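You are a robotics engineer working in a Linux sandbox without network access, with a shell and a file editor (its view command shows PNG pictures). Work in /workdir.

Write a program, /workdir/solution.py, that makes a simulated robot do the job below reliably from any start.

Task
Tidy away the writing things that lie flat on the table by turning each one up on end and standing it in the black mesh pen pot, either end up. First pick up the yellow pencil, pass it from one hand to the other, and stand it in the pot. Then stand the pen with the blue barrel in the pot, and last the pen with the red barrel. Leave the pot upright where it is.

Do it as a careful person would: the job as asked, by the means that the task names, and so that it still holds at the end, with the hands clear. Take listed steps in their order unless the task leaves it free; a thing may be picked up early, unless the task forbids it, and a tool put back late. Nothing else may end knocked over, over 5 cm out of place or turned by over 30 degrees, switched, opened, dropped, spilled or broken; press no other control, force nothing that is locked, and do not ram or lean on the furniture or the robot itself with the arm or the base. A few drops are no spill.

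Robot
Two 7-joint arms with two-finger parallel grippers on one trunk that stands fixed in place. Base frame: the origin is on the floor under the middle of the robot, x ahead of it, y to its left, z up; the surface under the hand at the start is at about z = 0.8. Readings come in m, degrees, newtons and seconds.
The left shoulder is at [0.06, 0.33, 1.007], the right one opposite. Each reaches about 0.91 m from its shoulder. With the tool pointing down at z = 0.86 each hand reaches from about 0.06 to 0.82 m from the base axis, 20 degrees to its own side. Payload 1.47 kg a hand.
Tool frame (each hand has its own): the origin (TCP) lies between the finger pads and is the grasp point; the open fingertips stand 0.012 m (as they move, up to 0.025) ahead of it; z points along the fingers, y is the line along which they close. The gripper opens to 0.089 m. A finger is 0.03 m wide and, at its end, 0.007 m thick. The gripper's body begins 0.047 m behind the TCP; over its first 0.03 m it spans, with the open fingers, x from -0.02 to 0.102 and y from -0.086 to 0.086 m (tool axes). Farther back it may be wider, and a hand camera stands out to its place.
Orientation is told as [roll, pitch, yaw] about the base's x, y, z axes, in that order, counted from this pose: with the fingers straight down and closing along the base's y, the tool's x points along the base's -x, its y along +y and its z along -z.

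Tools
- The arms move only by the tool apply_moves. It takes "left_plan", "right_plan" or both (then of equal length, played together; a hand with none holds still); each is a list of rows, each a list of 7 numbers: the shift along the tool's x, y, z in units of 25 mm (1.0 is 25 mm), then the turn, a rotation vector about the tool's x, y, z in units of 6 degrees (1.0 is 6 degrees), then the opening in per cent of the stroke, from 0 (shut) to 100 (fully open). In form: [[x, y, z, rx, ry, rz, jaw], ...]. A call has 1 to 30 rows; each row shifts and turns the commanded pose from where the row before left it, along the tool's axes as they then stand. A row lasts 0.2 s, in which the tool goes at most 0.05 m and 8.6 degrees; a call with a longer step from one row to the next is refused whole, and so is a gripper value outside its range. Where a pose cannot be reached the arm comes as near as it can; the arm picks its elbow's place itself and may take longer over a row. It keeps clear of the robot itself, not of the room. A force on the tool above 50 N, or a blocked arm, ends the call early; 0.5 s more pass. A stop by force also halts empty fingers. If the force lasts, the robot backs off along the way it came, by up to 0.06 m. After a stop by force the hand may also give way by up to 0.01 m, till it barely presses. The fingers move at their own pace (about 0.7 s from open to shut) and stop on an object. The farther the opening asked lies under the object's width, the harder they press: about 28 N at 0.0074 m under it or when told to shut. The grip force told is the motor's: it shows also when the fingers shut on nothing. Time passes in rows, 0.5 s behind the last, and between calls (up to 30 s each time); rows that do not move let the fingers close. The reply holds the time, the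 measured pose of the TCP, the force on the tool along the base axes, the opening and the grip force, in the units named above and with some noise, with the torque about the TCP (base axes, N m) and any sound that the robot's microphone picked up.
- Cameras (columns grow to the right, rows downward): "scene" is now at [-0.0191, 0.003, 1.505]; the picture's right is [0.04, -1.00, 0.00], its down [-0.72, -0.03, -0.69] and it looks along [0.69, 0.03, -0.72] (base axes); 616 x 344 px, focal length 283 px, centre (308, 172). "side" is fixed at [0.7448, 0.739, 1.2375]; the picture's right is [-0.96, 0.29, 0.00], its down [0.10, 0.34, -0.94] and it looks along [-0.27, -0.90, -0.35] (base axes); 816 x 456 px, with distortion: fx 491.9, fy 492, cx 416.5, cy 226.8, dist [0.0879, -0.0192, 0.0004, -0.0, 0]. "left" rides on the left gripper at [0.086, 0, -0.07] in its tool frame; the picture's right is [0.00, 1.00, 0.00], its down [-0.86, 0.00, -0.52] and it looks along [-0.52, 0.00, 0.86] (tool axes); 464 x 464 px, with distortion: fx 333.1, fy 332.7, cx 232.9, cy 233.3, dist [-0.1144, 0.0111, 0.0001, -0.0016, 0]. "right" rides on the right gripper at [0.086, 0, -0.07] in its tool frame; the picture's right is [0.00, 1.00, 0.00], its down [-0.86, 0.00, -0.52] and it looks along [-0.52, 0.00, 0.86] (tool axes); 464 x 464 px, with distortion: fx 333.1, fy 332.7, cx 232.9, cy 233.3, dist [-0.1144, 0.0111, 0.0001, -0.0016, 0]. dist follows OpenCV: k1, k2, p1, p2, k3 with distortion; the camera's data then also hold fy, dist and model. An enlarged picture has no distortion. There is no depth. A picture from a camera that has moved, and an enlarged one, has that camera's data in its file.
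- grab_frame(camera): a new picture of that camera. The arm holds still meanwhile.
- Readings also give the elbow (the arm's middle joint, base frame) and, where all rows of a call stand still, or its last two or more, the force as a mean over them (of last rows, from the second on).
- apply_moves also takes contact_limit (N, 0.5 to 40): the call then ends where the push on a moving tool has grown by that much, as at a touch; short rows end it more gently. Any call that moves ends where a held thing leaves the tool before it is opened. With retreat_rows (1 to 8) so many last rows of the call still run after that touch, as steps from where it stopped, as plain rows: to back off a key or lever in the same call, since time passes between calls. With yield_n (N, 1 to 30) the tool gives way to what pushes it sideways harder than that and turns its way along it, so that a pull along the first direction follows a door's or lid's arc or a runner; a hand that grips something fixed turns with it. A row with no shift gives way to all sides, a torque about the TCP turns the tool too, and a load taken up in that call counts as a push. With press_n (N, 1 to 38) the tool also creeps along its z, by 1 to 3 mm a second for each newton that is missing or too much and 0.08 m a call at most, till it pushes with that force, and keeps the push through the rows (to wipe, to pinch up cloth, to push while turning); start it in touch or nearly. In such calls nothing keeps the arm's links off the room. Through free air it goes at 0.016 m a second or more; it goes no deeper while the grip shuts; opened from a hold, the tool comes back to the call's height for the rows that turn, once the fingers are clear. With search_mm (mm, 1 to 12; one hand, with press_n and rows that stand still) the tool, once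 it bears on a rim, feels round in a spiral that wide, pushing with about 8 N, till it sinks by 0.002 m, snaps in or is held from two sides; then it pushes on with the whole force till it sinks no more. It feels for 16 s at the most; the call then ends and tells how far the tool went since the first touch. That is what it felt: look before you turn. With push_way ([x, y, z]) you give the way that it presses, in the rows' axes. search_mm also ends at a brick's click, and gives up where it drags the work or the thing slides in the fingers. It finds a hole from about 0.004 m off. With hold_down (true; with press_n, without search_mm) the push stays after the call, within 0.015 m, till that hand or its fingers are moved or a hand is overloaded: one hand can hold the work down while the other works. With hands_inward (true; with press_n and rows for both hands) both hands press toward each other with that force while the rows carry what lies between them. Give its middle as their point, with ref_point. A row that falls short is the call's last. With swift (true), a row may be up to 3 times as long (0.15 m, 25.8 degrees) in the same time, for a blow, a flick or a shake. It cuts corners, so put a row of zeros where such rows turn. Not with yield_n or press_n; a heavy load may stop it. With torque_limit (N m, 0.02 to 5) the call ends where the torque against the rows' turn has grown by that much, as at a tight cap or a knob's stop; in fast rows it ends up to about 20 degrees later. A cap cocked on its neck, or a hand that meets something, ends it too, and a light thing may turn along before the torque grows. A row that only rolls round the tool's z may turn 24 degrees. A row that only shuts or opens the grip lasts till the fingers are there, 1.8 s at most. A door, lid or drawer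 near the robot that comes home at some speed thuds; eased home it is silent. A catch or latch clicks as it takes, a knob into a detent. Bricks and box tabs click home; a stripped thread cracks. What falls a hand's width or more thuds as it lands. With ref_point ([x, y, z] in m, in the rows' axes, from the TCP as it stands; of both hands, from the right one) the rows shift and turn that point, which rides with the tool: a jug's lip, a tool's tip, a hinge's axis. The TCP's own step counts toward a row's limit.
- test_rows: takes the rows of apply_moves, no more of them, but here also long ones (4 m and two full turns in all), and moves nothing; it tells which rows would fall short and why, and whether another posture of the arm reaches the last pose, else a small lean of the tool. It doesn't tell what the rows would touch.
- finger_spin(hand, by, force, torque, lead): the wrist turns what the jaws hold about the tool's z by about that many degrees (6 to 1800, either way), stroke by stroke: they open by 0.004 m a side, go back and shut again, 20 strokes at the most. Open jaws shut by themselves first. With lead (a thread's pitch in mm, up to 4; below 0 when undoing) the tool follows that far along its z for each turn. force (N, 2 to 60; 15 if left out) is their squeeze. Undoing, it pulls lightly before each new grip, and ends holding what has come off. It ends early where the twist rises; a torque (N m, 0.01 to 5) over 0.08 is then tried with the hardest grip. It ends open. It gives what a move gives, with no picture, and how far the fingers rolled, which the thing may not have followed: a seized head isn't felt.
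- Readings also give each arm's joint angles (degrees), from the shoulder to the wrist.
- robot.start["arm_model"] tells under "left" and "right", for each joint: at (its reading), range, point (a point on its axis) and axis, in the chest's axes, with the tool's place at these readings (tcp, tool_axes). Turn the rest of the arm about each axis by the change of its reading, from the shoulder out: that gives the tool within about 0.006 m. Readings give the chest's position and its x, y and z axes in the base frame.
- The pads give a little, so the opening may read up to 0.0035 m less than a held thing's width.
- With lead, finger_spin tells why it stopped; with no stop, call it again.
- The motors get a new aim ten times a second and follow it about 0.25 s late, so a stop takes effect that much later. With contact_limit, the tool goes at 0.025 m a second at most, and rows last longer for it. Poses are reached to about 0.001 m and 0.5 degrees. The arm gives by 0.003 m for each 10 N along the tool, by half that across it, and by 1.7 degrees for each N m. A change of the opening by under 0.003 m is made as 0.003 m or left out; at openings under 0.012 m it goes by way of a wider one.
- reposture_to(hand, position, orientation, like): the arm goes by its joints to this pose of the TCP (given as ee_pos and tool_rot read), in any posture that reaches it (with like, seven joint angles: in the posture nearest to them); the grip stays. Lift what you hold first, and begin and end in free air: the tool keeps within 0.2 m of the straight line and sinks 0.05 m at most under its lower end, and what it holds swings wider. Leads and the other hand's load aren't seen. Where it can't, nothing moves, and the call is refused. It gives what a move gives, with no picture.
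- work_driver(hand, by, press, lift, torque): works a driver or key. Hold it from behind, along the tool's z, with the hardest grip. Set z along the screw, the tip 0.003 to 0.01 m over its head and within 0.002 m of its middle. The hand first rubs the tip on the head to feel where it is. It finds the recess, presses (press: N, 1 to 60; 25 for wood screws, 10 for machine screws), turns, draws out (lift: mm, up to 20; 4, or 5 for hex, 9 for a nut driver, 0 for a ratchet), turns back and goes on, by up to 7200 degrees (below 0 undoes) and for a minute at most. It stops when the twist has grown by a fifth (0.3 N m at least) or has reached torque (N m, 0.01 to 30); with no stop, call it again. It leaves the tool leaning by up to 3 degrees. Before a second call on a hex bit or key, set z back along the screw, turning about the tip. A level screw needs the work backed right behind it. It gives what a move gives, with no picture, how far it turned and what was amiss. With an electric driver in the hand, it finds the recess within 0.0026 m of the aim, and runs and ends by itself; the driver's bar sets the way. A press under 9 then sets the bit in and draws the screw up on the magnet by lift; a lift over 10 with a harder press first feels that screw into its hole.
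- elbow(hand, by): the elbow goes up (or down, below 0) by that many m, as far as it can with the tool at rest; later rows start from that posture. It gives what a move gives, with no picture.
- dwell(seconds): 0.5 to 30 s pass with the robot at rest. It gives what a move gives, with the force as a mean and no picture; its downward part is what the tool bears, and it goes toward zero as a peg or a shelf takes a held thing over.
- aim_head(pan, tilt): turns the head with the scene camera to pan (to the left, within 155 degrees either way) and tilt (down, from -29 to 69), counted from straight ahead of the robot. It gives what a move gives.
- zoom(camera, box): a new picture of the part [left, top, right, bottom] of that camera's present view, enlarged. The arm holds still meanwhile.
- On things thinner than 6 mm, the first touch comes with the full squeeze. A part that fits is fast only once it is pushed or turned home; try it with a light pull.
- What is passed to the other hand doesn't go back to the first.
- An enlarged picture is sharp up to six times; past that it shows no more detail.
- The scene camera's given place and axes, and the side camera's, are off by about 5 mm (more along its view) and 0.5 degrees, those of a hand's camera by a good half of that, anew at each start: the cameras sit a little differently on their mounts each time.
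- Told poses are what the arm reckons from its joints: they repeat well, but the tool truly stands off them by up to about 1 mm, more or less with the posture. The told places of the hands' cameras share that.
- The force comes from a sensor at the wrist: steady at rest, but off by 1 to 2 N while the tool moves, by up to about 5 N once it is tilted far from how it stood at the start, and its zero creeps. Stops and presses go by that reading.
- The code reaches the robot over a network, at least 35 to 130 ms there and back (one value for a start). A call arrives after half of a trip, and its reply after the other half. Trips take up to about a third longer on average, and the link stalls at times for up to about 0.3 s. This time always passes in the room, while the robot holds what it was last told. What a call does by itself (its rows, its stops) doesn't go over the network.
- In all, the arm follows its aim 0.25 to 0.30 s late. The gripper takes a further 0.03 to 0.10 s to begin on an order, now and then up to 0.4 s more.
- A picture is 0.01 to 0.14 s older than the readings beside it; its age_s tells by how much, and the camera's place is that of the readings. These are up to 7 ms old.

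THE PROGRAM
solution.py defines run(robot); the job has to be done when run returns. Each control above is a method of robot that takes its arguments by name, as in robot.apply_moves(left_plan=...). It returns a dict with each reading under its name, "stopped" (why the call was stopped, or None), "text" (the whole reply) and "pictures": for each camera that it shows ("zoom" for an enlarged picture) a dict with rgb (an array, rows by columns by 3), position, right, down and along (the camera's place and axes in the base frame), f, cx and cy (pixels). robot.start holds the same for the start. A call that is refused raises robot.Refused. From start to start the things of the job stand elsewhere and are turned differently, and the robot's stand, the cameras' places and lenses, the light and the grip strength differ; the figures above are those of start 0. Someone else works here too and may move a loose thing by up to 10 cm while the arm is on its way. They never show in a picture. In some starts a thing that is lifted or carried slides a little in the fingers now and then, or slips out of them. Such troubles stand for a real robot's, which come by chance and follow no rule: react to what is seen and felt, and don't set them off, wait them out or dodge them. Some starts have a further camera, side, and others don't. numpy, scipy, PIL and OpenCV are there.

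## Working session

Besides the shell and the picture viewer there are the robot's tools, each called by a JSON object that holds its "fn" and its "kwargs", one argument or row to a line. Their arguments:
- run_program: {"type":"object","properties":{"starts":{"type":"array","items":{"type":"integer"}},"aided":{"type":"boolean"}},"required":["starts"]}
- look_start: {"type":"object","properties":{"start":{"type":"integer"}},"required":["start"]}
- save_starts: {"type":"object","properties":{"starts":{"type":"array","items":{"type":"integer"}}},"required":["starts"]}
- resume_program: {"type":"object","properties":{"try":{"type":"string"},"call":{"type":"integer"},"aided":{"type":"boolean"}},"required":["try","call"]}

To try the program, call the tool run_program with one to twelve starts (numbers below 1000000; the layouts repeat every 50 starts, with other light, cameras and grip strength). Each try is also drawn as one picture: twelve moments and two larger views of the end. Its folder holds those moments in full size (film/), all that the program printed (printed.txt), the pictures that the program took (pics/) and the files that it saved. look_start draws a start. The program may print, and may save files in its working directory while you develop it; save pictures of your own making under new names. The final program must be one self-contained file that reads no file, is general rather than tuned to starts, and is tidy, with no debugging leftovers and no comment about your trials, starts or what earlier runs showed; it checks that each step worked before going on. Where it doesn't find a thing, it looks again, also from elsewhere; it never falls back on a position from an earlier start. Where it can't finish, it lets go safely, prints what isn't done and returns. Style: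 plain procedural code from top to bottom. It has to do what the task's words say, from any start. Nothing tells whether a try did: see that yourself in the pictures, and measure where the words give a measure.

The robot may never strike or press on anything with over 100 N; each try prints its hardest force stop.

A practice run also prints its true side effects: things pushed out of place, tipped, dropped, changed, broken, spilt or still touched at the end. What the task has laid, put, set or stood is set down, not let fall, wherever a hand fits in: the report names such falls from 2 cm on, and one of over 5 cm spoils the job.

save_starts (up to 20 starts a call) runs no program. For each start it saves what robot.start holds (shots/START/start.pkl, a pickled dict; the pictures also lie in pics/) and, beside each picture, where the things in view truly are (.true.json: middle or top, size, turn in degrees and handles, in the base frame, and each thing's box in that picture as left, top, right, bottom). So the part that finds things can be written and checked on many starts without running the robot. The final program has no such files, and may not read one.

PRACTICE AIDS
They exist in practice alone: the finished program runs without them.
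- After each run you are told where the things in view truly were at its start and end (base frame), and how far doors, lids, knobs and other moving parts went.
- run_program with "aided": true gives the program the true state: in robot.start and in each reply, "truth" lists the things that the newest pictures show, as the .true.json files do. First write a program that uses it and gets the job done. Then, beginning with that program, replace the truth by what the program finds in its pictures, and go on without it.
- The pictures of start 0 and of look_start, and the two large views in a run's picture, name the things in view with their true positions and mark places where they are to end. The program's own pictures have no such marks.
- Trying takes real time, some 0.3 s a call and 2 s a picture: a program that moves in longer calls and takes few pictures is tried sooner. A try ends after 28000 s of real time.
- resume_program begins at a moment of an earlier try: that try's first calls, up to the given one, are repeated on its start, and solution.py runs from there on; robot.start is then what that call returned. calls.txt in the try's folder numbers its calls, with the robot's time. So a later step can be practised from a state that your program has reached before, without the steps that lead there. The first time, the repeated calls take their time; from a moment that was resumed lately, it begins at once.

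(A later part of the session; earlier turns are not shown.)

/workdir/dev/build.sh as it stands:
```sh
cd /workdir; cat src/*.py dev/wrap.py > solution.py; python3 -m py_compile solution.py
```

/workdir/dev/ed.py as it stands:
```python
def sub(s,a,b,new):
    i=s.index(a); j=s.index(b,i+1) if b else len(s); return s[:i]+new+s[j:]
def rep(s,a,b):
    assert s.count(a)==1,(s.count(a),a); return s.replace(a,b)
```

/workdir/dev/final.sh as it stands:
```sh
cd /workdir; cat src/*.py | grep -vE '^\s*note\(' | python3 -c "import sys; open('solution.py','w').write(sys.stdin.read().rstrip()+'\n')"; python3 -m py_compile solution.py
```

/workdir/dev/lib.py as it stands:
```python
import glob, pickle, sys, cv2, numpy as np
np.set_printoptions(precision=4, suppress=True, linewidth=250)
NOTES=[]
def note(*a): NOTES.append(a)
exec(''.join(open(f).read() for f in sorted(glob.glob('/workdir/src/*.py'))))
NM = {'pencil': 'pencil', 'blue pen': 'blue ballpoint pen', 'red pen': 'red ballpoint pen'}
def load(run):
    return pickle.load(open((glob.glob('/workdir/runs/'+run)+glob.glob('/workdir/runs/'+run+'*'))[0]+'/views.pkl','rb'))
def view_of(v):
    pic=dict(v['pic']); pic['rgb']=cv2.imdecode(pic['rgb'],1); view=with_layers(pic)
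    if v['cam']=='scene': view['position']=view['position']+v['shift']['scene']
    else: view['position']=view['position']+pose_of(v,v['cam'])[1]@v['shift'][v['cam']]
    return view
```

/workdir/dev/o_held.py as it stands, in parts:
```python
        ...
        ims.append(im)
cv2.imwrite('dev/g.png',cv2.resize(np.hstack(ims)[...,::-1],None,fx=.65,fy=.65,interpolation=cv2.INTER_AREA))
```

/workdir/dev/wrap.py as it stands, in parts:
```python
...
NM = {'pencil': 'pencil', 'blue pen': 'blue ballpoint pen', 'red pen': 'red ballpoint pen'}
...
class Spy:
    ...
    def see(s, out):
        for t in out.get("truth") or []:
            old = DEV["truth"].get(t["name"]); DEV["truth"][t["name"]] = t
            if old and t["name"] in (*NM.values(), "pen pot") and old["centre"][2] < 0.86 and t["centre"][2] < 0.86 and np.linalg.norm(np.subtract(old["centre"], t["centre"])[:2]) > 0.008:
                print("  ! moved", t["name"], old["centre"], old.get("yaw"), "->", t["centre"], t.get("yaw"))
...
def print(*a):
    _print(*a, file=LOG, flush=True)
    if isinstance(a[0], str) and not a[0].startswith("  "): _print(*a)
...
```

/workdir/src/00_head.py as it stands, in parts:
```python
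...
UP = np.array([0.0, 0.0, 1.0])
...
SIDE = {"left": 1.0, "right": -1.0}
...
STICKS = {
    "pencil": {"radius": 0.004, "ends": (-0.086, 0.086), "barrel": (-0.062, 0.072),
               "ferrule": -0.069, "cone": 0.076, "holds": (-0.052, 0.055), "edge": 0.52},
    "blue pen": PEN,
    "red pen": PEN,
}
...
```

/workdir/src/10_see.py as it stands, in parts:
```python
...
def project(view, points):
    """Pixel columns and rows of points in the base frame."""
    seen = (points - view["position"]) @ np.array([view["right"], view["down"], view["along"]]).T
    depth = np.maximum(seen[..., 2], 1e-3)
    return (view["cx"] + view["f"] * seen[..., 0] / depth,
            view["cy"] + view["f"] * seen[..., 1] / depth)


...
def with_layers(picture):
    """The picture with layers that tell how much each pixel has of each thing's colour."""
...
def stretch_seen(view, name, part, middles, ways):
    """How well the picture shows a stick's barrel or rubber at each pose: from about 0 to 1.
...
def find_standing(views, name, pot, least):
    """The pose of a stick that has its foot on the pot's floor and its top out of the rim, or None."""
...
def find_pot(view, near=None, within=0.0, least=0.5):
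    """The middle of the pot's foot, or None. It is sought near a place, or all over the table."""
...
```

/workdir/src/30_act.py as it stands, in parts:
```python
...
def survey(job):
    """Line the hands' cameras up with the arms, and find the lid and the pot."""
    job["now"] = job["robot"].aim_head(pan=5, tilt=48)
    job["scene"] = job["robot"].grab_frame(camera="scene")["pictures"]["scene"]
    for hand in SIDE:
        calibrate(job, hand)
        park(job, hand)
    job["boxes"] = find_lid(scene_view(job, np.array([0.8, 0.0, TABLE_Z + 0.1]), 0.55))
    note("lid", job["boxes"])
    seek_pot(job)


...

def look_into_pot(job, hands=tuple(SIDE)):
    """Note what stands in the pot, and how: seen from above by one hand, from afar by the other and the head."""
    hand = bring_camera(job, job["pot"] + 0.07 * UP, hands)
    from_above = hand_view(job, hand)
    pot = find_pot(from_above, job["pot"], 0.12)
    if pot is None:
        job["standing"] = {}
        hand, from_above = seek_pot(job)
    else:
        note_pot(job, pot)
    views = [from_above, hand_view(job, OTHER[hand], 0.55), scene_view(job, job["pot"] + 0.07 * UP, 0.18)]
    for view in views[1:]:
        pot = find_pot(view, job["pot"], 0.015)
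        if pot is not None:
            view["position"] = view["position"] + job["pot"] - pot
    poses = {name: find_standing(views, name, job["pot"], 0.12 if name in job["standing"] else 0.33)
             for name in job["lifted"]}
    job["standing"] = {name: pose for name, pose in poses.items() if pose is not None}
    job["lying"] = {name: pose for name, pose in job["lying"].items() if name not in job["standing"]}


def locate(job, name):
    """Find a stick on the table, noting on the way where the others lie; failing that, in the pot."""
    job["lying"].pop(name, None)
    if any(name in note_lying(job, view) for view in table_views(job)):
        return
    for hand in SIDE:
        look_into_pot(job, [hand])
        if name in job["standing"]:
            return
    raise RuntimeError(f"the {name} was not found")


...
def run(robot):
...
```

```bash
cd /workdir && cat > dev/pics.py <<'E'
import sys,cv2,numpy as np,glob
ims=[]
for a in sys.argv[1:]:
    run,*ids=a.split(':'); F=sorted(glob.glob(f'runs/{run}/pics/*_zoom.png'))
    for i in ids:
        f=F[int(i)] if i.startswith('-') else f'runs/{run}/pics/{i}_zoom.png'
        im=cv2.imread(f); k=344/im.shape[0]; im=cv2.resize(im,None,fx=k,fy=k,interpolation=cv2.INTER_AREA)
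        cv2.putText(im,f"{run[4:]} {f[-12:-9]}",(5,20),0,0.6,(0,255,255),2); ims.append(im)
rows=[[]]
for im in ims:
    if sum(i.shape[1] for i in rows[-1])+im.shape[1]>1400: rows.append([])
    rows[-1].append(im)
rows=[np.hstack(r) for r in rows]; W=max(r.shape[1] for r in rows)
cv2.imwrite('dev/g.png',np.vstack([np.pad(r,((0,0),(0,W-r.shape[1]),(0,0))) for r in rows]))
E
python3 dev/pics.py 027_start41:152:153:154:189:190:191:195:196:197; cat runs/027_start41/pics/152_zoom.json | head -c 600; grep -n "reposture\|stop" runs/027_start41/calls.txt
```

```text
{"position": [0.7731, 0.0001, 1.1478], "right": [0.3361, -0.9418, -0.0017], "down": [-0.9414, -0.3361, 0.0256], "along": [-0.0247, -0.007, -0.9997], "f": 289.0, "cx": 231.3, "cy": 233.5, "age_s": 0.097}
```

View /workdir/dev/g.png

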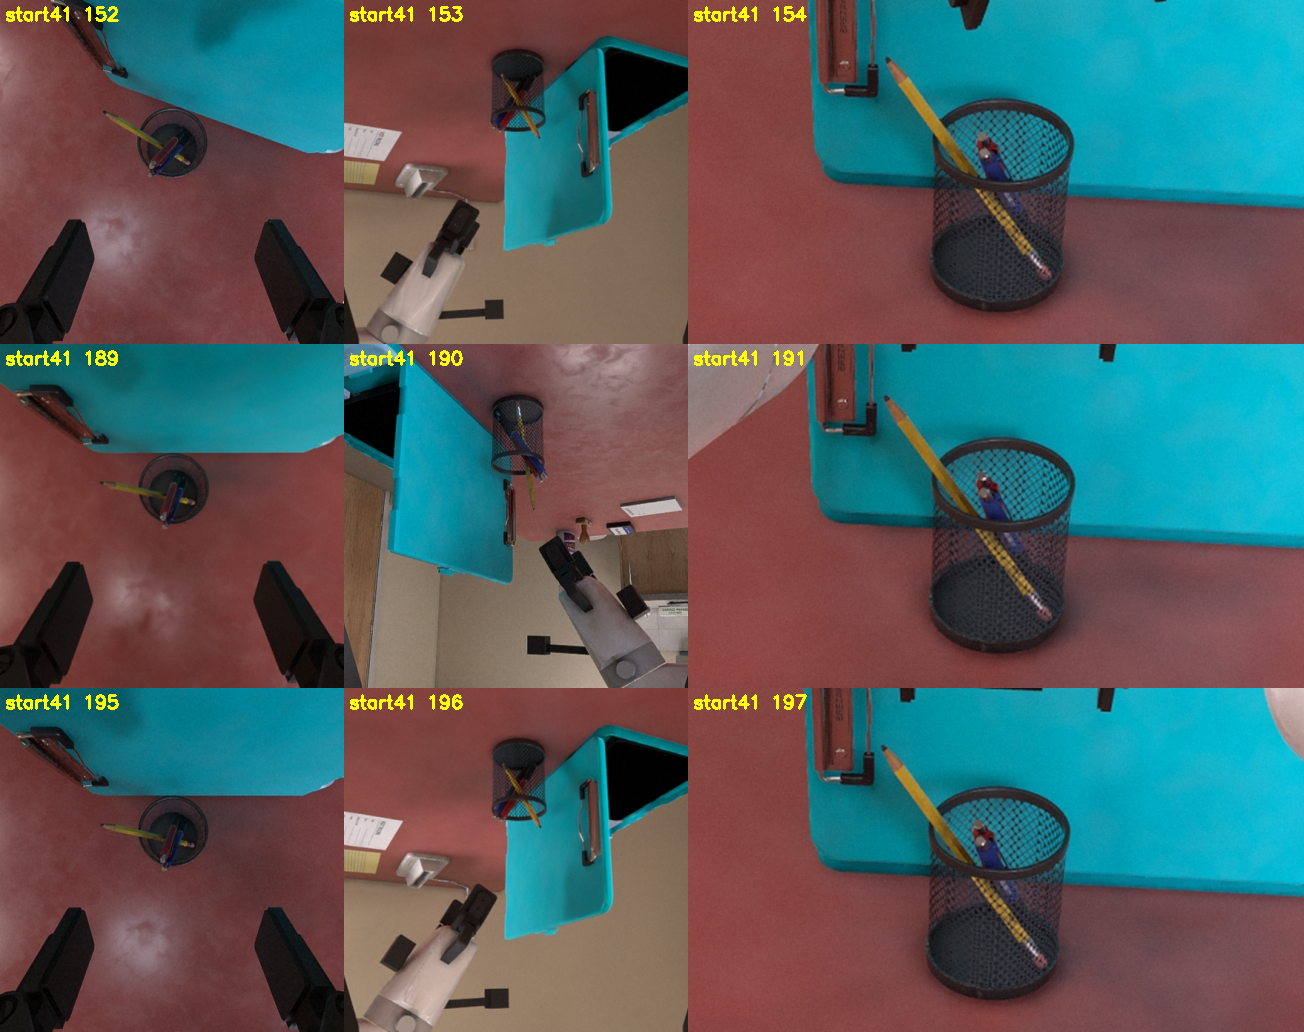

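```bash
cd /workdir && cat dev/t_stand.py; export OMP_NUM_THREADS=1; cat > dev/t41.py <<'E'
import sys,json; sys.path.insert(0,'dev')
from lib import *
def pv(i):
    d=json.load(open(f'runs/027_start41/pics/{i}_zoom.json')); d={k:np.array(v) if isinstance(v,list) else v for k,v in d.items()}
    d['rgb']=cv2.imread(f'runs/027_start41/pics/{i}_zoom.png')[...,::-1].copy(); return with_layers(d)
pot=np.array([0.803,0.012,0.8]); ims=[]
for ids in ((152,153,154),(189,190,191),(195,196,197)):
    V=[pv(i) for i in ids]
    for v in V:
        p=find_pot(v,pot,0.03); v['position']=v['position']+pot-p
    for n in STICKS:
        r=find_standing(V,n,pot,-1); print(ids,n,r[0],[round(float(stretch_seen(v,n,'barrel',r[0][None],r[1][None])[0]),2) for v in V])
    for v in V[:2]:
        c,r=[int(x) for x in project(v,pot+0.07*UP)]; S=np.s_[r-60:r+60,c-60:c+60]
        ims.append(cv2.resize(np.vstack([v['rgb'][S][...,::-1],np.repeat(np.uint8(np.clip(v['red pen'][S],0,1)*255)[...,None],3,2)]),None,fx=1.9,fy=1.9))
cv2.imwrite('dev/g.png',np.hstack(ims))
E
python3 dev/t41.py; time python3 dev/t_stand.py 023 024 025 026
```

```text
import sys; sys.path.insert(0,'dev')
from lib import *
from multiprocessing import Pool
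def one(d):
    V=load(d[5:]); out=[]
    for i,v in enumerate(V):
        if v['who'][-2]=='look_into_pot' and v['cam']=='scene':
            views=[view_of(V[i-2]),view_of(V[i-1]),view_of(v)]; pot=np.array([*v['truth']['pen pot']['centre'][:2],.8])
            for view in views[1:]:
                q=find_pot(view,pot,0.015)
                if q is not None: view['position']=view['position']+pot-q
            for name in STICKS:
                t=v['truth'].get(NM[name])
                inside=t is not None and np.linalg.norm((t['centre']-pot)[:2])<0.04 and t['centre'][2]>0.84
                NOTES.clear(); p=find_standing(views,name,pot,0.12)
                out.append((name,inside,round(float(max(n[3] for n in NOTES)),2),d[5:],i,round(1000*float(np.linalg.norm(p[0]-t['centre']))) if inside and p else None))
    return out
if __name__=='__main__':
    R=sum(Pool(2).map(one,[d for p in sys.argv[1:] for d in sorted(glob.glob('runs/'+p+'*'))]),[])
    for name in STICKS:
        T=sorted([r[2:] for r in R if r[0]==name and r[1]]); F=sorted([r[2:5] for r in R if r[0]==name and not r[1]])
        print(name,'true',len(T),T[:5],'med',T[len(T)//2][0],'\n   errs',sorted(t[3] or 0 for t in T)[::-1][:12],'\n   false',len(F),F[-4:])
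(152, 153, 154) pencil [0.797  0.0294 0.875 ] [0.57, 0.61, 0.68]
(152, 153, 154) blue pen [0.7978 0.005  0.858 ] [0.72, 0.35, 0.44]
(152, 153, 154) red pen [0.8026 0.0151 0.8621] [0.19, 0.62, 0.11]
(189, 190, 191) pencil [0.7979 0.0288 0.8755] [0.5, 0.4, 0.67]
(189, 190, 191) blue pen [0.798  0.0056 0.8594] [0.65, 0.66, 0.43]
(189, 190, 191) red pen [0.7793 0.0228 0.8689] [0.63, 0.2, 0.05]
(195, 196, 197) pencil [0.7976 0.0283 0.875 ] [0.54, 0.62, 0.63]
(195, 196, 197) blue pen [0.7986 0.005  0.8582] [0.78, 0.35, 0.4]
(195, 196, 197) red pen [0.7988 0.0206 0.8639] [0.2, 0.53, 0.16]
pencil true 144 [(0.35, '026_start186', 41, 3), (0.38, '024_start166', 55, 1), (0.38, '026_start172', 35, 2), (0.39, '023_start154', 44, 2), (0.39, '023_start156', 53, 2)] med 0.68 
   errs [4, 3, 3, 3, 2, 2, 2, 2, 2, 2, 2, 2] 
   false 11 [(0.0, '025_start183', 23), (0.0, '026_start187', 15), (0.01, '025_start177', 23), (0.06, '025_start172', 31)]
blue pen true 96 [(0.24, '024_start166', 55, 13), (0.3, '026_start185', 44, 2), (0.35, '023_start154', 44, 6), (0.35, '023_start156', 53, 2), (0.35, '024_start169', 44, 4)] med 0.64 
   errs [13, 6, 6, 6, 6, 6, 6, 5, 5, 5, 4, 4] 
   false 59 [(0.07, '026_start186', 19), (0.08, '023_start180', 19), (0.08, '026_start230', 20), (0.12, '025_start179', 30)]
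red pen true 48 [(0.42, '023_start153', 41, 2), (0.42, '024_start170', 53, 9), (0.46, '024_start168', 49, 3), (0.47, '026_start185', 44, 1), (0.47, '026_start208', 50, 4)] med 0.63 
   errs [9, 8, 6, 6, 6, 6, 4, 4, 4, 4, 3, 3] 
   false 107 [(0.1, '023_start180', 32), (0.11, '024_start160', 36), (0.11, '025_start178', 30), (0.12, '024_start170', 39)]
real	2m16.574s
user	4m28.656s
sys	0m0.912s
```

View /workdir/dev/g.png

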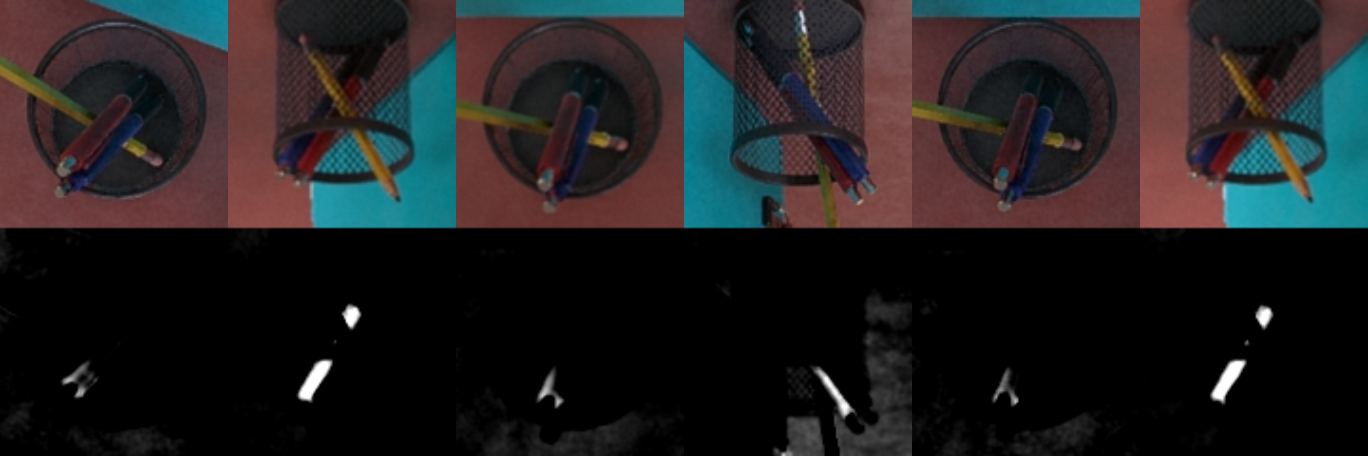

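```bash
cd /workdir && export OMP_NUM_THREADS=1; time python3 dev/t_stand.py 017 018 019 020 021 022
```

```text
pencil true 177 [(0.41, '017_start39', 30, 3), (0.44, '019_start101', 51, 1), (0.44, '020_start117', 52, 4), (0.47, '022_start135', 47, 2), (0.49, '017_start35', 48, 3)] med 0.69 
   errs [5, 4, 3, 3, 3, 3, 3, 3, 3, 3, 3, 3] 
   false 12 [(0.27, '021_start130', 79), (0.27, '021_start130', 98), (0.27, '021_start130', 149), (0.28, '021_start130', 47)]
blue pen true 113 [(0.28, '022_start135', 47, 2), (0.39, '018_start63', 37, 3), (0.4, '017_start35', 48, 2), (0.43, '020_start113', 37, 3), (0.46, '019_start104', 44, 2)] med 0.65 
   errs [5, 5, 5, 5, 4, 4, 4, 4, 4, 4, 4, 4] 
   false 76 [(0.12, '017_start79', 20), (0.12, '021_start129', 39), (0.12, '022_start129', 59), (0.13, '018_start79', 20)]
red pen true 55 [(0.4, '020_start101', 47, 3), (0.44, '018_start79', 44, 3), (0.47, '020_start108', 47, 4), (0.47, '021_start125', 47, 3), (0.49, '021_start110', 48, 5)] med 0.63 
   errs [7, 7, 6, 6, 6, 6, 5, 4, 4, 4, 3, 3] 
   false 134 [(0.11, '022_start180', 34), (0.13, '020_start114', 39), (0.14, '021_start120', 53), (0.26, '022_start136', 51)]
real	3m4.889s
user	5m35.734s
sys	0m1.459s
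```

```bash
cd /workdir && python3 - <<'E'
import sys; sys.path.insert(0,'dev')
from ed import *
s=open('src/30_act.py').read()
s=rep(s,'''def look_into_pot(job, hands=tuple(SIDE)):
    """Note what stands in the pot, and how: seen from above by one hand, from afar by the other and the head."""
''','''def look_into_pot(job, hands=tuple(SIDE), least=0.33):
    """Note what stands in the pot, and how: seen from above by one hand, from afar by the other and the head.

    A stick that has not been seen there before has to show at least so well."""
''')
s=rep(s,'0.12 if name in job["standing"] else 0.33)','0.12 if name in job["standing"] else least)')
s=rep(s,'''    """Find a stick on the table, noting on the way where the others lie; failing that, in the pot."""''','''    """Find a stick on the table, noting where the others lie; failing that, in the pot, even if partly hidden."""''')
s=rep(s,'''    for hand in SIDE:
        look_into_pot(job, [hand])
''','''    for hand in SIDE:
        look_into_pot(job, [hand], least=0.2)
''')
open('src/30_act.py','w').write(s)
E
python3 - <<'E'
import json,glob
for f in glob.glob('/workdir/shots/20/pics/*.true.json')+glob.glob('/workdir/shots/24/pics/*.true.json'):
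    d=json.load(open(f)); d=d if isinstance(d,list) else [x for v in d.values() if isinstance(v,list) for x in v]
    for t in d:
        if isinstance(t,dict) and 'clipboard lid' in t.get('name',''): print(t)
E
```

```text
{'name': 'teal clipboard lid', 'centre': [0.765, -0.025, 0.941], 'handles': [[0.765, 0.031, 1.063]], 'moves': 'turns', 'axis': [0.0, -1.0, 0.0], 'pivot': [0.776, -0.025, 0.817], 'now': 91.1, 'shut_open': [0.0, 110.0], 'box': [179, 133, 233, 315]}
{'name': 'teal clipboard lid', 'centre': [0.765, -0.025, 0.941], 'handles': [[0.765, 0.031, 1.063]], 'moves': 'turns', 'axis': [0.0, -1.0, 0.0], 'pivot': [0.776, -0.025, 0.817], 'now': 91.1, 'shut_open': [0.0, 110.0], 'box': [379, 57, 484, 131]}
{'name': 'teal clipboard lid', 'centre': [0.765, -0.025, 0.941], 'handles': [[0.765, 0.031, 1.063]], 'moves': 'turns', 'axis': [0.0, -1.0, 0.0], 'pivot': [0.776, -0.025, 0.817], 'now': 91.1, 'shut_open': [0.0, 110.0], 'box': [163, 357, 419, 483]}
{'name': 'teal clipboard lid', 'centre': [0.765, -0.025, 0.941], 'handles': [[0.765, 0.031, 1.063]], 'moves': 'turns', 'axis': [0.0, -1.0, 0.0], 'pivot': [0.776, -0.025, 0.817], 'now': 91.1, 'shut_open': [0.0, 110.0], 'box': [36, 355, 192, 482]}
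```

```bash
cd /workdir && python3 - <<'E'
import sys; sys.path.insert(0,'dev')
from ed import *
s=open('dev/wrap.py').read()
s=rep(s,'''            if old and t["name"] in (*NM''','''            if t["name"] in ("teal clipboard lid", "teal clipboard latch") and (not old or (old["now"], old["centre"]) != (t["now"], t["centre"])): print("  # LID", t["name"], t["now"], t["centre"])
            if old and t["name"] in (*NM''')
open('dev/wrap.py','w').write(s)
E
bash dev/build.sh; python3 dev/pics.py 027_start41:070:071:072:076:082:083; sed -n 52,70p runs/027_start41/calls.txt | tr '\n' ';'
```

```text
52 111.4 s zoom;53 118.9 s apply_moves;54 123.5 s apply_moves;55 123.6 s zoom;56 123.7 s zoom;57 123.8 s zoom;58 125.4 s apply_moves;59 128.2 s apply_moves;60 128.2 s zoom;61 130.3 s apply_moves;62 137.4 s apply_moves;63 139.1 s apply_moves;64 140.9 s apply_moves;65 141.0 s zoom;66 141.2 s zoom;67 141.2 s zoom;68 141.9 s zoom;69 147.2 s apply_moves;70 150.6 s apply_moves;
```

View /workdir/dev/g.png

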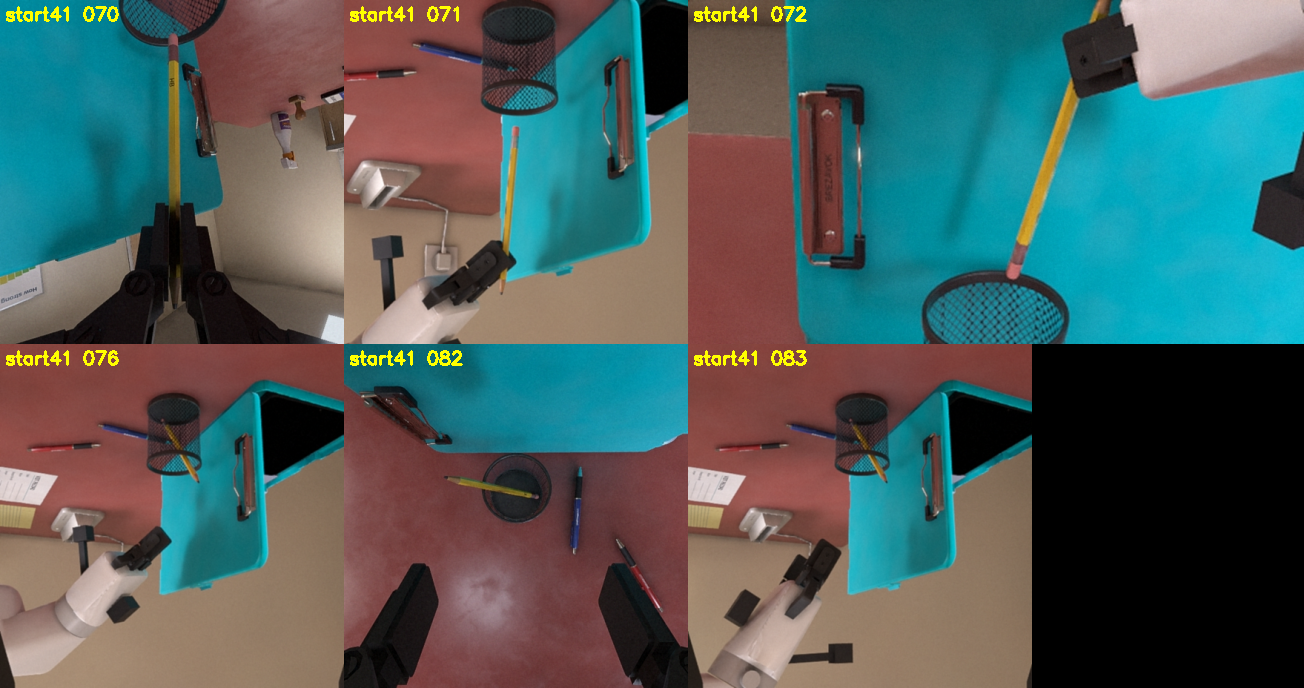

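{"fn": "run_program", "kwargs": {
  "starts": [41,91],
  "aided": true
}}

```text
start 41: the program ran to its end; ended at 397 s after 203 calls; force stops 0; side effects: none; picture: runs/028_start41/film.png
truly, at the start (base frame, m): pencil middle [0.672, 0.414, 0.804], turned -3.0 degrees; pen pot middle [0.803, 0.012, 0.849], turned -85.0 degrees; blue ballpoint pen middle [0.782, -0.084, 0.805], turned -4.0 degrees; red ballpoint pen middle [0.676, -0.182, 0.805], turned 32.0 degrees; red pen button middle [0.617, -0.219, 0.805], slid to -0.0 (shut 0.0, open 0.005)
truly, at the end (base frame, m): pencil middle [0.819, -0.014, 0.888], turned -57.0 degrees; pen pot middle [0.803, 0.012, 0.849], turned -85.0 degrees; blue ballpoint pen middle [0.802, 0.009, 0.858], turned 29.0 degrees; red ballpoint pen middle [0.777, 0.016, 0.866], turned 59.0 degrees; visit form middle [0.545, -0.442, 0.8], its own corners [[0.409, -0.329, 0.8], [0.402, -0.545, 0.801], [0.681, -0.555, 0.8], [0.688, -0.339, 0.8]], 100% lying open; lab request pad middle [0.669, 0.615, 0.805], turned -84.0 degrees
truly, parts that move: red pen button slides from 0 (shut) to 5 (open) mm: -0 at the start, -0 to -0 on the way, -0 at the end; teal clipboard latch turns from 0 (shut) to 30 (open) degrees: -0 at the start, -0 to -0 on the way, -0 at the end; teal clipboard lid turns from 0 (shut) to 110 (open) degrees: 91.1 at the start, 91.1 to 91.1 on the way, 91.1 at the end; teal clipboard clip turns from 0 (shut) to 50 (open) degrees: -0 at the start, -0 to -0 on the way, -0 at the end; blue pen button slides from 0 (shut) to 5 (open) mm: -0 at the start, -0 to -0 on the way, -0 at the end; black pen button slides from 0 (shut) to 5 (open) mm: -0 at the start, -0 to -0 on the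 way, -0 at the end; teal clipboard pen flap turns from 0 (shut) to 91 (open) degrees: -0 at the start, -0 to -0 on the way, -0 at the end; left top drawer slides from 0 (shut) to 420 (open) mm: 0 at the start, 0 to 0 on the way, 0 at the end
The pencil slipped out of the left hand.
The pencil slipped out of the left hand.
The pencil slipped out of the right hand.
The pencil slipped out of the right hand.
All three stand in the pot.

start 91: the program ran to its end; ended at 264 s after 123 calls; force stops 0; side effects: none; picture: runs/028_start91/film.png
truly, at the start (base frame, m): pencil middle [0.672, 0.414, 0.804], turned -3.0 degrees; pen pot middle [0.803, 0.012, 0.849], turned -85.0 degrees; blue ballpoint pen middle [0.782, -0.084, 0.805], turned -4.0 degrees; red ballpoint pen middle [0.676, -0.182, 0.805], turned 32.0 degrees; screen cloth middle [0.492, 0.79, 0.801], its own corners [[0.412, 0.865, 0.801], [0.419, 0.72, 0.801], [0.564, 0.72, 0.801], [0.557, 0.864, 0.801]], 100% lying open
truly, at the end (base frame, m): pencil middle [0.801, -0.018, 0.888], turned -87.0 degrees; pen pot middle [0.803, 0.012, 0.849], turned -85.0 degrees; blue ballpoint pen middle [0.824, -0.004, 0.868], turned 149.0 degrees; red ballpoint pen middle [0.793, 0.022, 0.863], turned -7.0 degrees; visit form middle [0.545, -0.442, 0.8], its own corners [[0.409, -0.329, 0.8], [0.402, -0.545, 0.801], [0.681, -0.555, 0.8], [0.688, -0.339, 0.8]], 100% lying open; lab request pad middle [0.669, 0.615, 0.805], turned -84.0 degrees; charging dock middle [0.795, -0.65, 0.823], turned -90.0 degrees
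truly, parts that move: red pen button slides from 0 (shut) to 5 (open) mm: -0 at the start, -0 to -0 on the way, -0 at the end; teal clipboard latch turns from 0 (shut) to 30 (open) degrees: -0 at the start, -0 to -0 on the way, -0 at the end; teal clipboard lid turns from 0 (shut) to 110 (open) degrees: 91.1 at the start, 91.1 to 91.1 on the way, 91.1 at the end; teal clipboard clip turns from 0 (shut) to 50 (open) degrees: -0 at the start, -0 to -0 on the way, -0 at the end; blue pen button slides from 0 (shut) to 5 (open) mm: -0 at the start, -0 to -0 on the way, -0 at the end; teal clipboard pen flap turns from 0 (shut) to 91 (open) degrees: -0 at the start, -0 to -0 on the way, -0 at the end; black pen button slides from 0 (shut) to 5 (open) mm: -0 at the start, -0 to -0 on the way, -0 at the end; left top drawer slides from 0 (shut) to 420 (open) mm: 0 at the start, 0 to 0 on the way, 0 at the end
All three stand in the pot.
```

```bash
cd /workdir && bash dev/final.sh && grep -nE "truth|pickle|open\(|import os|note\(|dbg" solution.py; awk 'length > 120 {print FNR": "length}' solution.py; diff solution_v27.txt solution.py; md5sum solution.py
```

```text
1003,1004c1003,1006
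< def look_into_pot(job, hands=tuple(SIDE)):
<     """Note what stands in the pot, and how: seen from above by one hand, from afar by the other and the head."""
---
> def look_into_pot(job, hands=tuple(SIDE), least=0.33):
>     """Note what stands in the pot, and how: seen from above by one hand, from afar by the other and the head.
> 
>     A stick that has not been seen there before has to show at least so well."""
1018c1020
<     poses = {name: find_standing(views, name, job["pot"], 0.12 if name in job["standing"] else 0.33)
---
>     poses = {name: find_standing(views, name, job["pot"], 0.12 if name in job["standing"] else least)
1025c1027
<     """Find a stick on the table, noting on the way where the others lie; failing that, in the pot."""
---
>     """Find a stick on the table, noting where the others lie; failing that, in the pot, even if partly hidden."""
1030c1032
<         look_into_pot(job, [hand])
---
>         look_into_pot(job, [hand], least=0.2)
755bbf5f6ca06e92322e1966d5eec4e7  solution.py
```

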